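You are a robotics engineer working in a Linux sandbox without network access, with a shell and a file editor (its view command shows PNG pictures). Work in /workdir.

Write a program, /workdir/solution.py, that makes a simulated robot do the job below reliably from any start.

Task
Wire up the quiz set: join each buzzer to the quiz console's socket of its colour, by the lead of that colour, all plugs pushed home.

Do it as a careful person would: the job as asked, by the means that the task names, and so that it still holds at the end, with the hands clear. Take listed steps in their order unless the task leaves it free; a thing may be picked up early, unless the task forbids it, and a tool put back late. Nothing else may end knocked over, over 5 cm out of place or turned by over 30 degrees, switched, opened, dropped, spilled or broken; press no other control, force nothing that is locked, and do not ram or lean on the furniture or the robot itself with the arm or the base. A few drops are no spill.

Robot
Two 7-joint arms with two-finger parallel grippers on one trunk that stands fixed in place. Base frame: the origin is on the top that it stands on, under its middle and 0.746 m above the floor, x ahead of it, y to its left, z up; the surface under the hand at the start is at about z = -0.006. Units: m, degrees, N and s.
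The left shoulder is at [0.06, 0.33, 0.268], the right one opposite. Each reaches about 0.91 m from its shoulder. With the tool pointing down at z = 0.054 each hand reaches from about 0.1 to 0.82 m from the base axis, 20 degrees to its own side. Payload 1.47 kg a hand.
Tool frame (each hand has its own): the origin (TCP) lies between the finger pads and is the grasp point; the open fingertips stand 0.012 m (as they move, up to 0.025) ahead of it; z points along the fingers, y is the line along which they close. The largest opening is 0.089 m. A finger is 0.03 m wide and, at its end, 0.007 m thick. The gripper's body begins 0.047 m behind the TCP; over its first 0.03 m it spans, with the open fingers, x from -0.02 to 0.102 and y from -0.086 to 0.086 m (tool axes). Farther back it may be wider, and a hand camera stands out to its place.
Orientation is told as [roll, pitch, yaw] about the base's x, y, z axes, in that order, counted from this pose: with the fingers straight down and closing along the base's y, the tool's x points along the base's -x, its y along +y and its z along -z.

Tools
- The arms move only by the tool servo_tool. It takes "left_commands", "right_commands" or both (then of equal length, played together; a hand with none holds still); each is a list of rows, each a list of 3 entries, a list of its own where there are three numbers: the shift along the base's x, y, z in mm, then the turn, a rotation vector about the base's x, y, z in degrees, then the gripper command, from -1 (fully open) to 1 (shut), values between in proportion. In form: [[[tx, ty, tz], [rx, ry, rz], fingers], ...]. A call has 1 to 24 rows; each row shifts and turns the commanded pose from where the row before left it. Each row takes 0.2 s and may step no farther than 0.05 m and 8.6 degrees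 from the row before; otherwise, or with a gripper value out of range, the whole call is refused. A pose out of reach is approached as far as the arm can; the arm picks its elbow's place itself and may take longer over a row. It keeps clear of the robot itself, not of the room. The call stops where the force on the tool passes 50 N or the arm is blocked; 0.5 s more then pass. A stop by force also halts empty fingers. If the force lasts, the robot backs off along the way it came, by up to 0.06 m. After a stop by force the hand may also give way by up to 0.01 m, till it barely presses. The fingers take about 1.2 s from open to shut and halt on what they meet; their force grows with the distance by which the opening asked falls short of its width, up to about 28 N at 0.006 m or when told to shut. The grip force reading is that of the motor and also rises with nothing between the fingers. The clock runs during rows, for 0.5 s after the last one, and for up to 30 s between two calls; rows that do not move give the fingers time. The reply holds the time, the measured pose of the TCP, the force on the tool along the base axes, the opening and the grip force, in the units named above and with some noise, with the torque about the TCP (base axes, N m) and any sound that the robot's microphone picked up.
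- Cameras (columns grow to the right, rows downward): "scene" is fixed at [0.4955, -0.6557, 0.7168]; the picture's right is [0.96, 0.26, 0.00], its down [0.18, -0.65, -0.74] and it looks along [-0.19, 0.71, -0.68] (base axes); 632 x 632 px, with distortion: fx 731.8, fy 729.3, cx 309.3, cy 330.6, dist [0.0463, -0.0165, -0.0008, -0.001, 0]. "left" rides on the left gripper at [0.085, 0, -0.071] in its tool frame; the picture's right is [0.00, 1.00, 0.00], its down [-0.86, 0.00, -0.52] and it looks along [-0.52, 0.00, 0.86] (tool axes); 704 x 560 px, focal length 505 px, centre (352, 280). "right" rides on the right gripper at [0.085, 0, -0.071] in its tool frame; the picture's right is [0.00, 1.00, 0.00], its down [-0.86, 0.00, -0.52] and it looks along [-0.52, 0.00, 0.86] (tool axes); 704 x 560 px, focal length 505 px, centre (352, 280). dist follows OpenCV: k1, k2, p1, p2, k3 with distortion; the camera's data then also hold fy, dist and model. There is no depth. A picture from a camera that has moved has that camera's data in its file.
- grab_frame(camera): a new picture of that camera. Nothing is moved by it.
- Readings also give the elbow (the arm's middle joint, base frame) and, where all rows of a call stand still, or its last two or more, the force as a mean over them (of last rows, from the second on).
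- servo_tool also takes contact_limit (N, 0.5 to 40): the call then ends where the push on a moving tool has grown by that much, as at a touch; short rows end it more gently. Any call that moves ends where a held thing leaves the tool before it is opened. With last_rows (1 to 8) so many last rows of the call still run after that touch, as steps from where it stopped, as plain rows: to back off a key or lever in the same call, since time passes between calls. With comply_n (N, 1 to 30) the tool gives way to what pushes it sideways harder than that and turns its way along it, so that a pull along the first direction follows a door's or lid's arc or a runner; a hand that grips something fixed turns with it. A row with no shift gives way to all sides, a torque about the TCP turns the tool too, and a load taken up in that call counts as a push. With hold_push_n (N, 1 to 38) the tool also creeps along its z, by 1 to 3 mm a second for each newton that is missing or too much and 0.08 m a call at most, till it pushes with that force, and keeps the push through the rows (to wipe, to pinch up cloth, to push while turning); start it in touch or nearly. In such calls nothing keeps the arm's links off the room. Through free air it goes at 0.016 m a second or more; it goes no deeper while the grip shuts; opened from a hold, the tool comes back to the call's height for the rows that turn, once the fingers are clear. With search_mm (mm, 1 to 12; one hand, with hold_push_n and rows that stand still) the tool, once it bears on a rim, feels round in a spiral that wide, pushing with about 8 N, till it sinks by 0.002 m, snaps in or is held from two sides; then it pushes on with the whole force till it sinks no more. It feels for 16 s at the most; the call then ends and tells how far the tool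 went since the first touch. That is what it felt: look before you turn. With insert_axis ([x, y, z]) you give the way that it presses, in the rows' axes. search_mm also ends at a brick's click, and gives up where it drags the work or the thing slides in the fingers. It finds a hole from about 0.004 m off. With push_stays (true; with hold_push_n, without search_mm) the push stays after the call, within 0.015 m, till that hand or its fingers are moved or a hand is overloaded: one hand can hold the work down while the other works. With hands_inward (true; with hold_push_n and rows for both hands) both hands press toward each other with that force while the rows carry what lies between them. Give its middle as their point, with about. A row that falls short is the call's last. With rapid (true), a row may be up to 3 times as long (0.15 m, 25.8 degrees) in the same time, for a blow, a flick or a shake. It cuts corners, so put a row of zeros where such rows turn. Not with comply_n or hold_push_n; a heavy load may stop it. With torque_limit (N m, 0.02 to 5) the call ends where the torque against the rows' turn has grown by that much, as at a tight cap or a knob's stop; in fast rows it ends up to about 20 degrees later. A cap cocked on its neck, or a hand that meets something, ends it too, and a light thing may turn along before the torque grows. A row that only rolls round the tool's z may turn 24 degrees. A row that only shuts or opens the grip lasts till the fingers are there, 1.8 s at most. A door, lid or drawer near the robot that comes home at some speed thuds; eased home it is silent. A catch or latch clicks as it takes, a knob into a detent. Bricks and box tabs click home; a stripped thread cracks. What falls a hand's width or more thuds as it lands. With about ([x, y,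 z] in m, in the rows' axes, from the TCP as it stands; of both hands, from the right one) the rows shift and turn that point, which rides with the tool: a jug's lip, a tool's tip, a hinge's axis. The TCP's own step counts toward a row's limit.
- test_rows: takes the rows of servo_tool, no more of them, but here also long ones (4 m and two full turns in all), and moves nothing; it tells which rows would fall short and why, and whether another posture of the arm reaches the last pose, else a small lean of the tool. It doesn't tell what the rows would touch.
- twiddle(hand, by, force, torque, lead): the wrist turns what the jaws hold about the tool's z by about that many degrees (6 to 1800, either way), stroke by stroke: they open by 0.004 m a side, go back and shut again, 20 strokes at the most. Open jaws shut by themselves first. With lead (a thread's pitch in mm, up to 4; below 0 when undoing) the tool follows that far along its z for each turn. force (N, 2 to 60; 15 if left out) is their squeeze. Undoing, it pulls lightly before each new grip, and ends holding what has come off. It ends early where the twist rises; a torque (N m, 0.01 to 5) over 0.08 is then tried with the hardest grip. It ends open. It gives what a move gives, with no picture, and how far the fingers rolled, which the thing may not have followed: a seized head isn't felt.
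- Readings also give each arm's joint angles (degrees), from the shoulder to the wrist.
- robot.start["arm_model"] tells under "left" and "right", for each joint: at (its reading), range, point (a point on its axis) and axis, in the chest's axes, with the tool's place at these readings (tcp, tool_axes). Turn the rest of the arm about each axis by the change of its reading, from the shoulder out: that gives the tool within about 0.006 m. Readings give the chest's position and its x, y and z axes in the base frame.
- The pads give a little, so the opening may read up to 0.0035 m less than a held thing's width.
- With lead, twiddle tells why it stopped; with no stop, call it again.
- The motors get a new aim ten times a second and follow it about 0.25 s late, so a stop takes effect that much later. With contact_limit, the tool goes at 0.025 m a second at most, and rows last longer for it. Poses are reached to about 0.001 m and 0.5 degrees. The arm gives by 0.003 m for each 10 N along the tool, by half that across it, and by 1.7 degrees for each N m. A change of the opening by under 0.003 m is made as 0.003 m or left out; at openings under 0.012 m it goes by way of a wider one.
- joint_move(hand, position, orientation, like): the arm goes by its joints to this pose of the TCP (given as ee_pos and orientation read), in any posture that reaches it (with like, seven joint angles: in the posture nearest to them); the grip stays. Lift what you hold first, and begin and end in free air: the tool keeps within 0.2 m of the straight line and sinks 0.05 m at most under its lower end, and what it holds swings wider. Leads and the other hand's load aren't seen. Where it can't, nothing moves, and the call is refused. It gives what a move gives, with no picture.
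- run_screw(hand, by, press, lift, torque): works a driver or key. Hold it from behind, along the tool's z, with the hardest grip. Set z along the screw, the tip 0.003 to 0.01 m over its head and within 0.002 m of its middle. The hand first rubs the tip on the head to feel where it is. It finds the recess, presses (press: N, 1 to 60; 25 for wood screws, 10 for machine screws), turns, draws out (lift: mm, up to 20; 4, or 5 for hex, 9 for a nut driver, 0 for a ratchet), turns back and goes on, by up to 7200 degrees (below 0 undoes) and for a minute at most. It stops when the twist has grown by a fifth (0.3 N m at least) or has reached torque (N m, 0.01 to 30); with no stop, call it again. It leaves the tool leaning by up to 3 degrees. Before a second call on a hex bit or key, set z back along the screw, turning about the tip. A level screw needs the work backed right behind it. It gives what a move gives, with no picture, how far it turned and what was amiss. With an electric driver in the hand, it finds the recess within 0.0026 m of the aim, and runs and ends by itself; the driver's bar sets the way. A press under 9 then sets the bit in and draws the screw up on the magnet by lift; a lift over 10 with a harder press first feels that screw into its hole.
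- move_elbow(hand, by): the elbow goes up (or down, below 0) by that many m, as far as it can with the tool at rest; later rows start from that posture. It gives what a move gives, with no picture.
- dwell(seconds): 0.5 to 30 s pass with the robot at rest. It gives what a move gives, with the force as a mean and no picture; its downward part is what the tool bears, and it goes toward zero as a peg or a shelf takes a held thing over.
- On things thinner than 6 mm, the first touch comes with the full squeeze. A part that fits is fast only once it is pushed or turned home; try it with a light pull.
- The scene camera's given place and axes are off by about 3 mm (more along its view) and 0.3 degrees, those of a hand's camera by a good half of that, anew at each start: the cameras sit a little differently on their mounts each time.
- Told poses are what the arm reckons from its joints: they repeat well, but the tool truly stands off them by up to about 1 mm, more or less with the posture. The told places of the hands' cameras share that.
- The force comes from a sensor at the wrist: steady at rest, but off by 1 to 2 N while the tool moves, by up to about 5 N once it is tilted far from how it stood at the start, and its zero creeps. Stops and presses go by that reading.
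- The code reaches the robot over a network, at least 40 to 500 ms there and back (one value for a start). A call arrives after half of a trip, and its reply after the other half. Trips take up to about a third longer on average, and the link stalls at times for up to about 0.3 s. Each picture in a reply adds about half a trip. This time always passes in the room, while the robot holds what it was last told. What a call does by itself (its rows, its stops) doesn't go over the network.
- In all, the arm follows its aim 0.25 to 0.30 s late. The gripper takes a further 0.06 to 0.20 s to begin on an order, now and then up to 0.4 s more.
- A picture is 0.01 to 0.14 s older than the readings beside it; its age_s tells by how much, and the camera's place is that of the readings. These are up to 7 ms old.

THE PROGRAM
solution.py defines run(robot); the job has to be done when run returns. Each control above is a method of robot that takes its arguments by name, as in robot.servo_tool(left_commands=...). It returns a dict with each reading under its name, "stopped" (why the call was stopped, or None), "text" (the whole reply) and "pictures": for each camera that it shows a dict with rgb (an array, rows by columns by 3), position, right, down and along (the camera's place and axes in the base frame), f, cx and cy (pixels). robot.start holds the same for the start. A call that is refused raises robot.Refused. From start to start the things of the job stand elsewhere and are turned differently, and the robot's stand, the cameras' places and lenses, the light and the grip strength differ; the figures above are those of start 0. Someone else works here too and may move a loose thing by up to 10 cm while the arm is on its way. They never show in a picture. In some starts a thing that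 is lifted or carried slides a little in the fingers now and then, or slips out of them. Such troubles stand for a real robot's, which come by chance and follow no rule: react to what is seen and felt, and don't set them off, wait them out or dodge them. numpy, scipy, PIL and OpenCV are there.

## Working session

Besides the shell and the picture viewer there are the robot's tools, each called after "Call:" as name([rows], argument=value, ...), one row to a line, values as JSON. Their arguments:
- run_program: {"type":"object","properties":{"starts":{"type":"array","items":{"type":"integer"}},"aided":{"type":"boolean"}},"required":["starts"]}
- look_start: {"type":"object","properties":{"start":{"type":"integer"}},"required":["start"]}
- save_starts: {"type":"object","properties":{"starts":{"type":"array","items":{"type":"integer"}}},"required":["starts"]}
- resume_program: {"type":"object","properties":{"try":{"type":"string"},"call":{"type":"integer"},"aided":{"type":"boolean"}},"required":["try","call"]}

Start 0 reads:
time_s: 0.0
left_ee_pos: [0.4402, 0.4411, 0.3411]
left_orientation: [0.0, 0.0, 0.0]
left_contact_force: [0.0, 0.0, 0.0]
left_ft_torque: [0.0, 0.0, 0.0]
left_grip_width: 0.0887
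left_grip_force: 0.0
left_joint angles: [-63.3, -21.5, 38.4, 114.5, 13.2, 82.9, 151.5]
left_elbow: [0.0581, 0.2539, 0.5559]
right_ee_pos: [0.3868, -0.0622, 0.2835]
right_orientation: [0.1, 0.0, 0.0]
right_contact_force: [0.0, 0.0, 0.0]
right_ft_torque: [0.0, 0.0, 0.0]
right_grip_width: 0.0887
right_grip_force: 0.0
right_joint angles: [37.2, -10.8, 2.0, 119.3, 0.4, 71.4, -141.0]
right_elbow: [0.0559, -0.3309, 0.5661]
chest position: [-0.0, -0.0, 0.268]
chest axes: [[1.0, 0.0, 0.0], [0.0, 1.0, 0.0], [0.0, 0.0, 1.0]]
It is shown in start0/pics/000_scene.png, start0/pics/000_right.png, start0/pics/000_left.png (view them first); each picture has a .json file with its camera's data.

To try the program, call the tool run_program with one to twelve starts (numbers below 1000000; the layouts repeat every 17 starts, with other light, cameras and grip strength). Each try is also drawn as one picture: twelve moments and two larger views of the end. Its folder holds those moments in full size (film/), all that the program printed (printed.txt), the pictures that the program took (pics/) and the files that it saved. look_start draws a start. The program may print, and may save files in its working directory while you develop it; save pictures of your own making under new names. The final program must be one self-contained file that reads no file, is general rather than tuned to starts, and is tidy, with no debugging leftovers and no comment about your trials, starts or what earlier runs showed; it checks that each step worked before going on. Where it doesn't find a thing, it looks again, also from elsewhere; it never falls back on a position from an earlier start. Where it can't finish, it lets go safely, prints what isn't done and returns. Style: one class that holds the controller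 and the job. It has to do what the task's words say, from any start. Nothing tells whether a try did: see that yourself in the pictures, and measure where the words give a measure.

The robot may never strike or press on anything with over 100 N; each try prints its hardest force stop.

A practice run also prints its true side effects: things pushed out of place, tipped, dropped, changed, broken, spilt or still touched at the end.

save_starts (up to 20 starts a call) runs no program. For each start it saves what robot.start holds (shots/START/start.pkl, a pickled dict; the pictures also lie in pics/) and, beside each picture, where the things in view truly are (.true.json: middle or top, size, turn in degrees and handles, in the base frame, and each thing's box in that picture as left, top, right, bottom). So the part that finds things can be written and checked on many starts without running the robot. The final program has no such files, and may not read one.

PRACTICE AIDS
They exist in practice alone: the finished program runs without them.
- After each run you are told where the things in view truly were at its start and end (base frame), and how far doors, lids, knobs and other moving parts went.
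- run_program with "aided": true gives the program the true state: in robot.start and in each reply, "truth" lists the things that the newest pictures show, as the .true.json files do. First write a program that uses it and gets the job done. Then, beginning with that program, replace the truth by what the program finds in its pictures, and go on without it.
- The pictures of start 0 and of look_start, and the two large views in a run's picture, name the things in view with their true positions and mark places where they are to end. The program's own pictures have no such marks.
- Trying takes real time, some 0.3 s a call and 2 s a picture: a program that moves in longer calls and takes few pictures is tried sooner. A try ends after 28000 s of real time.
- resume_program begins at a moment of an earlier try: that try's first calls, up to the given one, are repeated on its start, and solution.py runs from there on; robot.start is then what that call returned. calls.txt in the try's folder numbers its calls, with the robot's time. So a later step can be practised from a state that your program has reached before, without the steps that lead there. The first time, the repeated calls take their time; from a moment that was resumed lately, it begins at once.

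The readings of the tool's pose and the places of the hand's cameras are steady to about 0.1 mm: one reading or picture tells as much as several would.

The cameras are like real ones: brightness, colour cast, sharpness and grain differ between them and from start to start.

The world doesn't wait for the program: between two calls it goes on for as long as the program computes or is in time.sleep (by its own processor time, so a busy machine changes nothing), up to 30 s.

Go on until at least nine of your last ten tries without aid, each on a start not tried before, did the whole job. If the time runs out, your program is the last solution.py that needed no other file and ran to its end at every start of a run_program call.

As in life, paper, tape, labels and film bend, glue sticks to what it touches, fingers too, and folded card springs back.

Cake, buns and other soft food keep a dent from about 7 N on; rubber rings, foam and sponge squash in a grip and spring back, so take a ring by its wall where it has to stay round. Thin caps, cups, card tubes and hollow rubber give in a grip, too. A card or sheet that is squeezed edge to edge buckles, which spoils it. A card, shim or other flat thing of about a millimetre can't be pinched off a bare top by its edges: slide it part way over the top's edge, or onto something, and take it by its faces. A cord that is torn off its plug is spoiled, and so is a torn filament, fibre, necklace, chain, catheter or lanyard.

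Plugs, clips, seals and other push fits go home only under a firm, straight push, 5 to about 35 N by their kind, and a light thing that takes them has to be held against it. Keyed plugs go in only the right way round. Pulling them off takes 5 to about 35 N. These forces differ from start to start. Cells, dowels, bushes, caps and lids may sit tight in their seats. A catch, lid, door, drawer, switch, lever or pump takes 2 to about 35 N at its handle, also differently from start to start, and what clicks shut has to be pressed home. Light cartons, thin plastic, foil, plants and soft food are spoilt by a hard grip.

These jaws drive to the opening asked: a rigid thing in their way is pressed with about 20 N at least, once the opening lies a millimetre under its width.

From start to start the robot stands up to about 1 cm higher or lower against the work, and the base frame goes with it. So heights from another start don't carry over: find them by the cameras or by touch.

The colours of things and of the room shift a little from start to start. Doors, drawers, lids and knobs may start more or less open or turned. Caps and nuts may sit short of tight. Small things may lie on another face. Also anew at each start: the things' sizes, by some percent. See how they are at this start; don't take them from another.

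```bash
cd /workdir; ls -laR . | head -60; for f in start0/pics/*.json; do echo $f; cat $f; echo; done; nproc; free -g; python3 --version; pip list 2>/dev/null
```

```text
.:
total 16
drwxr-xr-x  4 agent agent 4096 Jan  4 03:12 .
drwxr-xr-x 22 root  root  4096 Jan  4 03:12 ..
drwxr-xr-x  2 agent agent 4096 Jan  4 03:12 pics
drwxr-xr-x  3 agent agent 4096 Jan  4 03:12 start0

./pics:
total 8
drwxr-xr-x 2 agent agent 4096 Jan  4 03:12 .
drwxr-xr-x 4 agent agent 4096 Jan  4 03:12 ..

./start0:
total 12
drwxr-xr-x 3 agent agent 4096 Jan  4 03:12 .
drwxr-xr-x 4 agent agent 4096 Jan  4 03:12 ..
drwxr-xr-x 2 agent agent 4096 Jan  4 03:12 pics

./start0/pics:
total 1452
drwxr-xr-x 2 agent agent   4096 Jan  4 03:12 .
drwxr-xr-x 3 agent agent   4096 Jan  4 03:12 ..
-rw-r--r-- 1 agent agent    196 Jan  1  1970 000_left.json
-rw-r--r-- 1 agent agent 456318 Jan  1  1970 000_left.png
-rw-r--r-- 1 agent agent    197 Jan  1  1970 000_right.json
-rw-r--r-- 1 agent agent 486605 Jan  1  1970 000_right.png
-rw-r--r-- 1 agent agent    277 Jan  1  1970 000_scene.json
-rw-r--r-- 1 agent agent 518069 Jan  1  1970 000_scene.png
start0/pics/000_left.json
{"position": [0.3556, 0.4407, 0.4115], "right": [-0.0013, 1.0, -0.0003], "down": [0.8562, 0.0012, 0.5166], "along": [0.5166, 0.0005, -0.8562], "f": 504.9, "cx": 352.0, "cy": 280.0, "age_s": 0.033}
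start0/pics/000_right.json
{"position": [0.3022, -0.0635, 0.3546], "right": [-0.0001, 1.0, 0.0006], "down": [0.8558, -0.0002, 0.5173], "along": [0.5173, 0.0006, -0.8558], "f": 504.9, "cx": 352.0, "cy": 280.0, "age_s": 0.027}
start0/pics/000_scene.json
{"position": [0.4955, -0.6557, 0.7168], "right": [0.9647, 0.2634, 0.0], "down": [0.1784, -0.6535, -0.7356], "along": [-0.1938, 0.7096, -0.6774], "f": 731.8, "cx": 309.3, "cy": 330.6, "fy": 729.3, "dist": [0.0463, -0.0165, -0.0008, -0.001, 0], "model": "radial", "age_s": 0.048}
2
               total        used        free      shared  buff/cache   available
Mem:               3           0           3           0           0           3
Swap:              0           0           0
Python 3.13.15
```

View /workdir/start0/pics/000_scene.png

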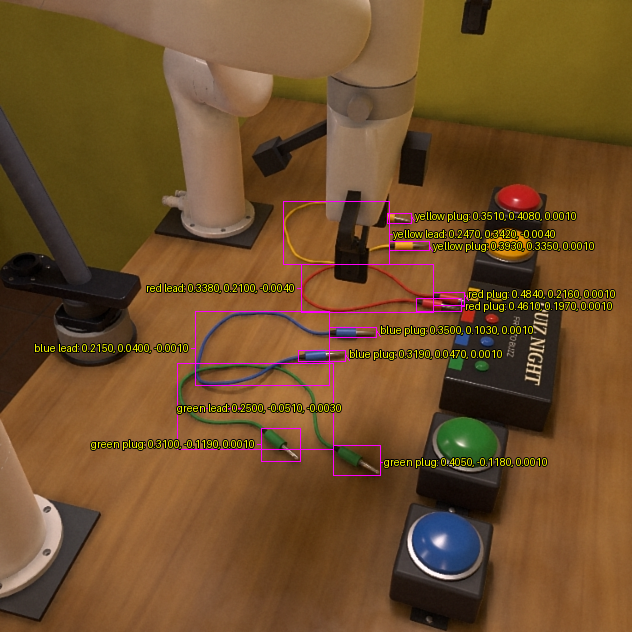

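View /workdir/start0/pics/000_right.png

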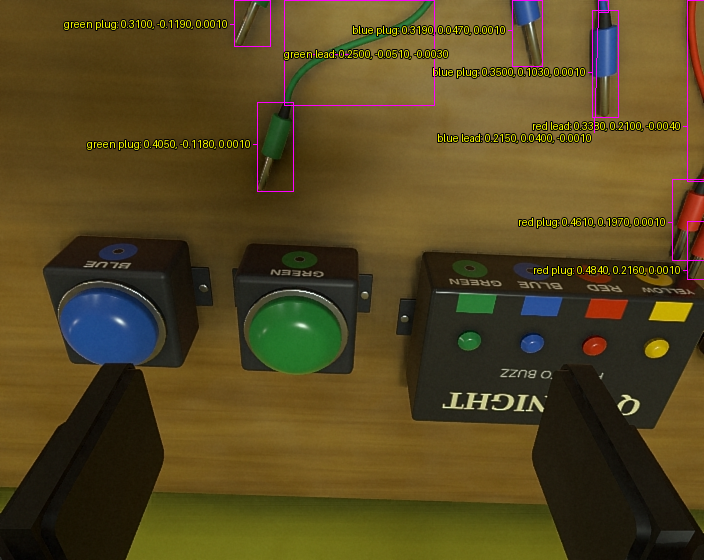

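View /workdir/start0/pics/000_left.png

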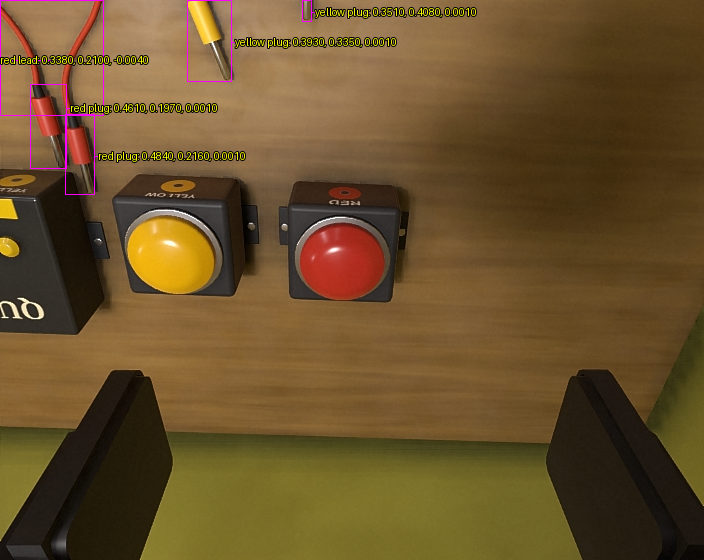

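Call:
save_starts(starts=[0,1,2,3,4,5,6,7,8,9,10,11,12,13,14,15,16])

```text
shots/0: start.pkl, pics/000_scene.true.json, pics/000_right.true.json, pics/000_left.true.json
shots/1: start.pkl, pics/000_scene.true.json, pics/000_right.true.json, pics/000_left.true.json
shots/2: start.pkl, pics/000_scene.true.json, pics/000_right.true.json, pics/000_left.true.json
shots/3: start.pkl, pics/000_scene.true.json, pics/000_right.true.json, pics/000_left.true.json
shots/4: start.pkl, pics/000_scene.true.json, pics/000_right.true.json, pics/000_left.true.json
shots/5: start.pkl, pics/000_scene.true.json, pics/000_right.true.json, pics/000_left.true.json
shots/6: start.pkl, pics/000_scene.true.json, pics/000_right.true.json, pics/000_left.true.json
shots/7: start.pkl, pics/000_scene.true.json, pics/000_right.true.json, pics/000_left.true.json
shots/8: start.pkl, pics/000_scene.true.json, pics/000_right.true.json, pics/000_left.true.json
shots/9: start.pkl, pics/000_scene.true.json, pics/000_right.true.json, pics/000_left.true.json
shots/10: start.pkl, pics/000_scene.true.json, pics/000_right.true.json, pics/000_left.true.json
shots/11: start.pkl, pics/000_scene.true.json, pics/000_right.true.json, pics/000_left.true.json
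shots/12: start.pkl, pics/000_scene.true.json, pics/000_right.true.json, pics/000_left.true.json
shots/13: start.pkl, pics/000_scene.true.json, pics/000_right.true.json, pics/000_left.true.json
shots/14: start.pkl, pics/000_scene.true.json, pics/000_right.true.json, pics/000_left.true.json
shots/15: start.pkl, pics/000_scene.true.json, pics/000_right.true.json, pics/000_left.true.json
shots/16: start.pkl, pics/000_scene.true.json, pics/000_right.true.json, pics/000_left.true.json
```

```bash
cd /workdir; ls -R . | head -60; python3 -c "
import numpy, scipy, cv2, PIL; print(numpy.__version__, scipy.__version__, cv2.__version__, PIL.__version__)"; python3 -c "import matplotlib; print(matplotlib.__version__)"; python3 -c "import skimage"; python3 -c "import torch"
```

```text
.:
pics
shots
start0

./pics:

./shots:
0
1
10
11
12
13
14
15
16
2
3
4
5
6
7
8
9

./shots/0:
pics
start.pkl

./shots/0/pics:
000_left.json
000_left.png
000_left.true.json
000_right.json
000_right.png
000_right.true.json
000_scene.json
000_scene.png
000_scene.true.json

./shots/1:
pics
start.pkl

./shots/1/pics:
000_left.json
000_left.png
000_left.true.json
000_right.json
000_right.png
000_right.true.json
000_scene.json
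000_scene.png
000_scene.true.json

./shots/10:
pics
start.pkl

2.3.5 1.16.1 4.12.0 12.3.0Traceback (most recent call last):
  File "<string>", line 1, in <module>
    import matplotlib; print(matplotlib.__version__)
    ^^^^^^^^^^^^^^^^^
ModuleNotFoundError: No module named 'matplotlib'
Traceback (most recent call last):
  File "<string>", line 1, in <module>
    import skimage
ModuleNotFoundError: No module named 'skimage'
Traceback (most recent call last):
  File "<string>", line 1, in <module>
    import torch
ModuleNotFoundError: No module named 'torch'
```

```bash
cd /workdir; cat shots/0/pics/000_scene.true.json; echo; cat shots/0/pics/000_right.true.json; echo; python3 -c "
import pickle
d=pickle.load(open('shots/0/start.pkl','rb'))
for k,v in d.items():
    if k=='pictures':
        for c,p in v.items(): print(c,{a:(b if a!='rgb' else b.shape) for a,b in p.items()})
    else: print(k,v)
"
```

```text
{"time_s": 0.0, "things": [{"name": "yellow lead", "centre": [0.247, 0.342, -0.004], "corners": [[0.176, 0.387, -0.004], [0.238, 0.258, -0.004], [0.363, 0.326, 0.001], [0.32, 0.41, 0.001]], "top_z": 0.001, "box": [283, 201, 389, 264]}, {"name": "yellow plug", "centre": [0.393, 0.335, 0.001], "size": [0.014, 0.014, 0.066], "yaw": -73.0, "tilt": 90, "foot_top_z": [-0.006, 0.008], "box": [389, 241, 429, 250]}, {"name": "yellow plug", "centre": [0.351, 0.408, 0.001], "size": [0.014, 0.014, 0.066], "yaw": -93.0, "tilt": 90, "foot_top_z": [-0.007, 0.008], "box": [387, 213, 411, 223]}, {"name": "red lead", "centre": [0.338, 0.21, -0.004], "corners": [[0.255, 0.215, -0.004], [0.279, 0.154, -0.004], [0.453, 0.217, 0.001], [0.357, 0.265, -0.004]], "top_z": 0.001, "box": [301, 264, 433, 312]}, {"name": "red plug", "centre": [0.461, 0.197, 0.001], "size": [0.014, 0.014, 0.066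], "yaw": -89.0, "tilt": 90, "foot_top_z": [-0.006, 0.008], "box": [416, 298, 461, 311]}, {"name": "red plug", "centre": [0.484, 0.216, 0.001], "size": [0.014, 0.014, 0.066], "yaw": -92.0, "tilt": 90, "foot_top_z": [-0.006, 0.008], "box": [433, 292, 464, 305]}, {"name": "blue lead", "centre": [0.215, 0.04, -0.001], "corners": [[0.16, -0.023, -0.004], [0.221, -0.044, 0.011], [0.32, 0.096, 0.001], [0.202, 0.113, -0.004]], "top_z": 0.011, "box": [195, 311, 329, 385]}, {"name": "blue plug", "centre": [0.35, 0.103, 0.001], "size": [0.014, 0.014, 0.066], "yaw": -76.0, "tilt": 90, "foot_top_z": [-0.006, 0.008], "box": [329, 327, 376, 337]}, {"name": "blue plug", "centre": [0.319, 0.047, 0.001], "size": [0.014, 0.014, 0.066], "yaw": -68.0, "tilt": 90, "foot_top_z": [-0.009, 0.01], "box": [298, 350, 345, 361]}, {"name": "green lead", "centre": [0.25, -0.051, -0.003], "corners": [[0.166, -0.025, 0.0], [0.167, -0.087, -0.002], [0.376, -0.106, 0.001], [0.319, -0.018, -0.004]], "top_z": 0.001, "box": [177, 363, 333, 449]}, {"name": "green plug", "centre": [0.405, -0.118, 0.001], "size": [0.014, 0.014, 0.066], "yaw": -111.0, "tilt": 90, "foot_top_z": [-0.006, 0.008], "box": [333, 445, 380, 475]}, {"name": "green plug", "centre": [0.31, -0.119, 0.001], "size": [0.014, 0.014, 0.066], "yaw": -120.0, "tilt": 90, "foot_top_z": [-0.006, 0.008], "box": [261, 428, 300, 461]}]}
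{"time_s": 0.0, "things": [{"name": "yellow lead", "centre": [0.247, 0.342, -0.004], "corners": [[0.176, 0.387, -0.004], [0.238, 0.258, -0.004], [0.363, 0.326, 0.001], [0.32, 0.41, 0.001]], "top_z": 0.001}, {"name": "yellow plug", "centre": [0.393, 0.335, 0.001], "size": [0.014, 0.014, 0.066], "yaw": -73.0, "tilt": 90, "foot_top_z": [-0.006, 0.008]}, {"name": "yellow plug", "centre": [0.351, 0.408, 0.001], "size": [0.014, 0.014, 0.066], "yaw": -93.0, "tilt": 90, "foot_top_z": [-0.007, 0.008]}, {"name": "red lead", "centre": [0.338, 0.21, -0.004], "corners": [[0.255, 0.215, -0.004], [0.279, 0.154, -0.004], [0.453, 0.217, 0.001], [0.357, 0.265, -0.004]], "top_z": 0.001, "box": [687, 0, 704, 181]}, {"name": "red plug", "centre": [0.461, 0.197, 0.001], "size": [0.014, 0.014, 0.066], "yaw": -89.0, "tilt": 90, "foot_top_z": [-0.006, 0.008], "box": [672, 179, 704, 260]}, {"name": "red plug", "centre": [0.484, 0.216, 0.001], "size": [0.014, 0.014, 0.066], "yaw": -92.0, "tilt": 90, "foot_top_z": [-0.006, 0.008], "box": [687, 221, 704, 279]}, {"name": "blue lead", "centre": [0.215, 0.04, -0.001], "corners": [[0.16, -0.023, -0.004], [0.221, -0.044, 0.011], [0.32, 0.096, 0.001], [0.202, 0.113, -0.004]], "top_z": 0.011, "box": [598, 0, 608, 12]}, {"name": "blue plug", "centre": [0.35, 0.103, 0.001], "size": [0.014, 0.014, 0.066], "yaw": -76.0, "tilt": 90, "foot_top_z": [-0.006, 0.008], "box": [592, 10, 618, 117]}, {"name": "blue plug", "centre": [0.319, 0.047, 0.001], "size": [0.014, 0.014, 0.066], "yaw": -68.0, "tilt": 90, "foot_top_z": [-0.009, 0.01], "box": [512, 0, 542, 66]}, {"name": "green lead", "centre": [0.25, -0.051, -0.003], "corners": [[0.166, -0.025, 0.0], [0.167, -0.087, -0.002], [0.376, -0.106, 0.001], [0.319, -0.018, -0.004]], "top_z": 0.001, "box": [284, 0, 434, 105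]}, {"name": "green plug", "centre": [0.405, -0.118, 0.001], "size": [0.014, 0.014, 0.066], "yaw": -111.0, "tilt": 90, "foot_top_z": [-0.006, 0.008], "box": [257, 102, 293, 191]}, {"name": "green plug", "centre": [0.31, -0.119, 0.001], "size": [0.014, 0.014, 0.066], "yaw": -120.0, "tilt": 90, "foot_top_z": [-0.006, 0.008], "box": [234, 0, 270, 46]}]}
stopped None
text time_s: 0.0
left_ee_pos: [0.4402, 0.4411, 0.3411]
left_orientation: [0.0, 0.0, 0.0]
left_contact_force: [0.0, 0.0, 0.0]
left_ft_torque: [0.0, 0.0, 0.0]
left_grip_width: 0.0887
left_grip_force: 0.0
left_joint angles: [-63.3, -21.5, 38.4, 114.5, 13.2, 82.9, 151.5]
left_elbow: [0.0581, 0.2539, 0.5559]
right_ee_pos: [0.3868, -0.0622, 0.2835]
right_orientation: [0.1, 0.0, 0.0]
right_contact_force: [0.0, 0.0, 0.0]
right_ft_torque: [0.0, 0.0, 0.0]
right_grip_width: 0.0887
right_grip_force: 0.0
right_joint angles: [37.2, -10.8, 2.0, 119.3, 0.4, 71.4, -141.0]
right_elbow: [0.0559, -0.3309, 0.5661]
chest position: [-0.0, -0.0, 0.268]
chest axes: [[1.0, 0.0, 0.0], [0.0, 1.0, 0.0], [0.0, 0.0, 1.0]]
time_s 0.0
left_ee_pos [0.4402, 0.4411, 0.3411]
left_orientation [0.0, 0.0, 0.0]
left_contact_force [0.0, 0.0, 0.0]
left_ft_torque [0.0, 0.0, 0.0]
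left_grip_width 0.0887
left_grip_force 0.0
left_joint angles [-63.3, -21.5, 38.4, 114.5, 13.2, 82.9, 151.5]
left_elbow [0.0581, 0.2539, 0.5559]
right_ee_pos [0.3868, -0.0622, 0.2835]
right_orientation [0.1, 0.0, 0.0]
right_contact_force [0.0, 0.0, 0.0]
right_ft_torque [0.0, 0.0, 0.0]
right_grip_width 0.0887
right_grip_force 0.0
right_joint angles [37.2, -10.8, 2.0, 119.3, 0.4, 71.4, -141.0]
right_elbow [0.0559, -0.3309, 0.5661]
chest position [-0.0, -0.0, 0.268]
chest axes [[1.0, 0.0, 0.0], [0.0, 1.0, 0.0], [0.0, 0.0, 1.0]]
scene {'position': array([ 0.4955, -0.6557,  0.7168]), 'right': array([0.9647, 0.2634, 0.    ]), 'down': array([ 0.1784, -0.6535, -0.7356]), 'along': array([-0.1938,  0.7096, -0.6774]), 'f': 731.8, 'cx': 309.3, 'cy': 330.6, 'fy': 729.3, 'dist': array([ 0.0463, -0.0165, -0.0008, -0.001 ,  0.    ]), 'model': 'radial', 'age_s': 0.048, 'rgb': (632, 632, 3)}
right {'position': array([ 0.3022, -0.0635,  0.3546]), 'right': array([-1.e-04,  1.e+00,  6.e-04]), 'down': array([ 8.558e-01, -2.000e-04,  5.173e-01]), 'along': array([ 5.173e-01,  6.000e-04, -8.558e-01]), 'f': 504.9, 'cx': 352.0, 'cy': 280.0, 'age_s': 0.027, 'rgb': (560, 704, 3)}
left {'position': array([0.3556, 0.4407, 0.4115]), 'right': array([-1.3e-03,  1.0e+00, -3.0e-04]), 'down': array([0.8562, 0.0012, 0.5166]), 'along': array([ 5.166e-01,  5.000e-04, -8.562e-01]), 'f': 504.9, 'cx': 352.0, 'cy': 280.0, 'age_s': 0.033, 'rgb': (560, 704, 3)}
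arm_model {'left': {'at': [-63.28, -21.48, 38.44, 114.45, 13.24, 82.87, 151.52], 'range': [[-175.0, 175.0], [-116.0, 118.0], [-175.0, 175.0], [-3.0, 181.0], [-175.0, 175.0], [-95.0, 178.0], [-175.0, 175.0]], 'point': [[0.06, 0.33, 0.0], [0.06, 0.33, 0.0], [0.0118, 0.2342, 0.2727], [0.0581, 0.2537, 0.2877], [0.3735, 0.4047, 0.3201], [0.3735, 0.4047, 0.3201], [0.4403, 0.441, 0.2231]], 'axis': [[0.0, 0.0, -1.0], [-0.8932, 0.4497, 0.0], [0.1647, 0.327, -0.9306], [-0.4394, 0.869, 0.2276], [-0.872, -0.4735, 0.1241], [-0.4771, 0.8788, 0.0005], [0.0002, -0.0004, 1.0]], 'slides': [False, False, False, False, False, False, False], 'tcp': [0.4402, 0.441, 0.0733], 'tool_axes': [[-1.0, -0.0002, 0.0002], [-0.0002, 1.0, 0.0004], [-0.0002, 0.0004, -1.0]]}, 'right': {'at': [37.16, -10.79, 1.97, 119.31, 0.44, 71.42, -141.0], 'range': [[-175.0, 175.0], [-116.0, 118.0], [-175.0, 175.0], [-3.0, 181.0], [-175.0, 175.0], [-95.0, 178.0], [-175.0, 175.0]], 'point': [[0.06, -0.33, 0.0], [0.06, -0.33, 0.0], [0.0163, -0.3631, 0.2879], [0.0563, -0.3306, 0.2977], [0.3275, -0.1104, 0.2624], [0.3275, -0.1104, 0.2624], [0.3866, -0.0625, 0.1654]], 'axis': [[0.0, 0.0, 1.0], [-0.6041, 0.7969, 0.0], [-0.1492, -0.1131, 0.9823], [-0.6307, 0.776, -0.0065], [0.7371, 0.5965, -0.3177], [-0.6289, 0.7775, 0.0008], [0.0002, 0.0012, -1.0]], 'slides': [False, False, False, False, False, False, False], 'tcp': [0.3867, -0.0623, 0.0156], 'tool_axes': [[-1.0, 0.0007, -0.0002], [0.0007, 1.0, 0.0012], [0.0002, 0.0012, -1.0]]}}
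```

```bash
cd /workdir; mkdir -p view; python3 -c "
import cv2, numpy as np
for k,grp in enumerate([range(0,6),range(6,12),range(12,17)]):
    ims=[cv2.imread(f'shots/{i}/pics/000_scene.png') for i in grp]
    for i,im in zip(grp,ims): cv2.putText(im,str(i),(10,30),0,1,(255,255,255),2)
    ims=[cv2.resize(i,(632,632)) for i in ims]
    while len(ims)<6: ims.append(np.zeros_like(ims[0]))
    cv2.imwrite(f'view/scenes{k}.png',np.vstack([np.hstack(ims[:3]),np.hstack(ims[3:])]))
"
```

```text
(no output)
```

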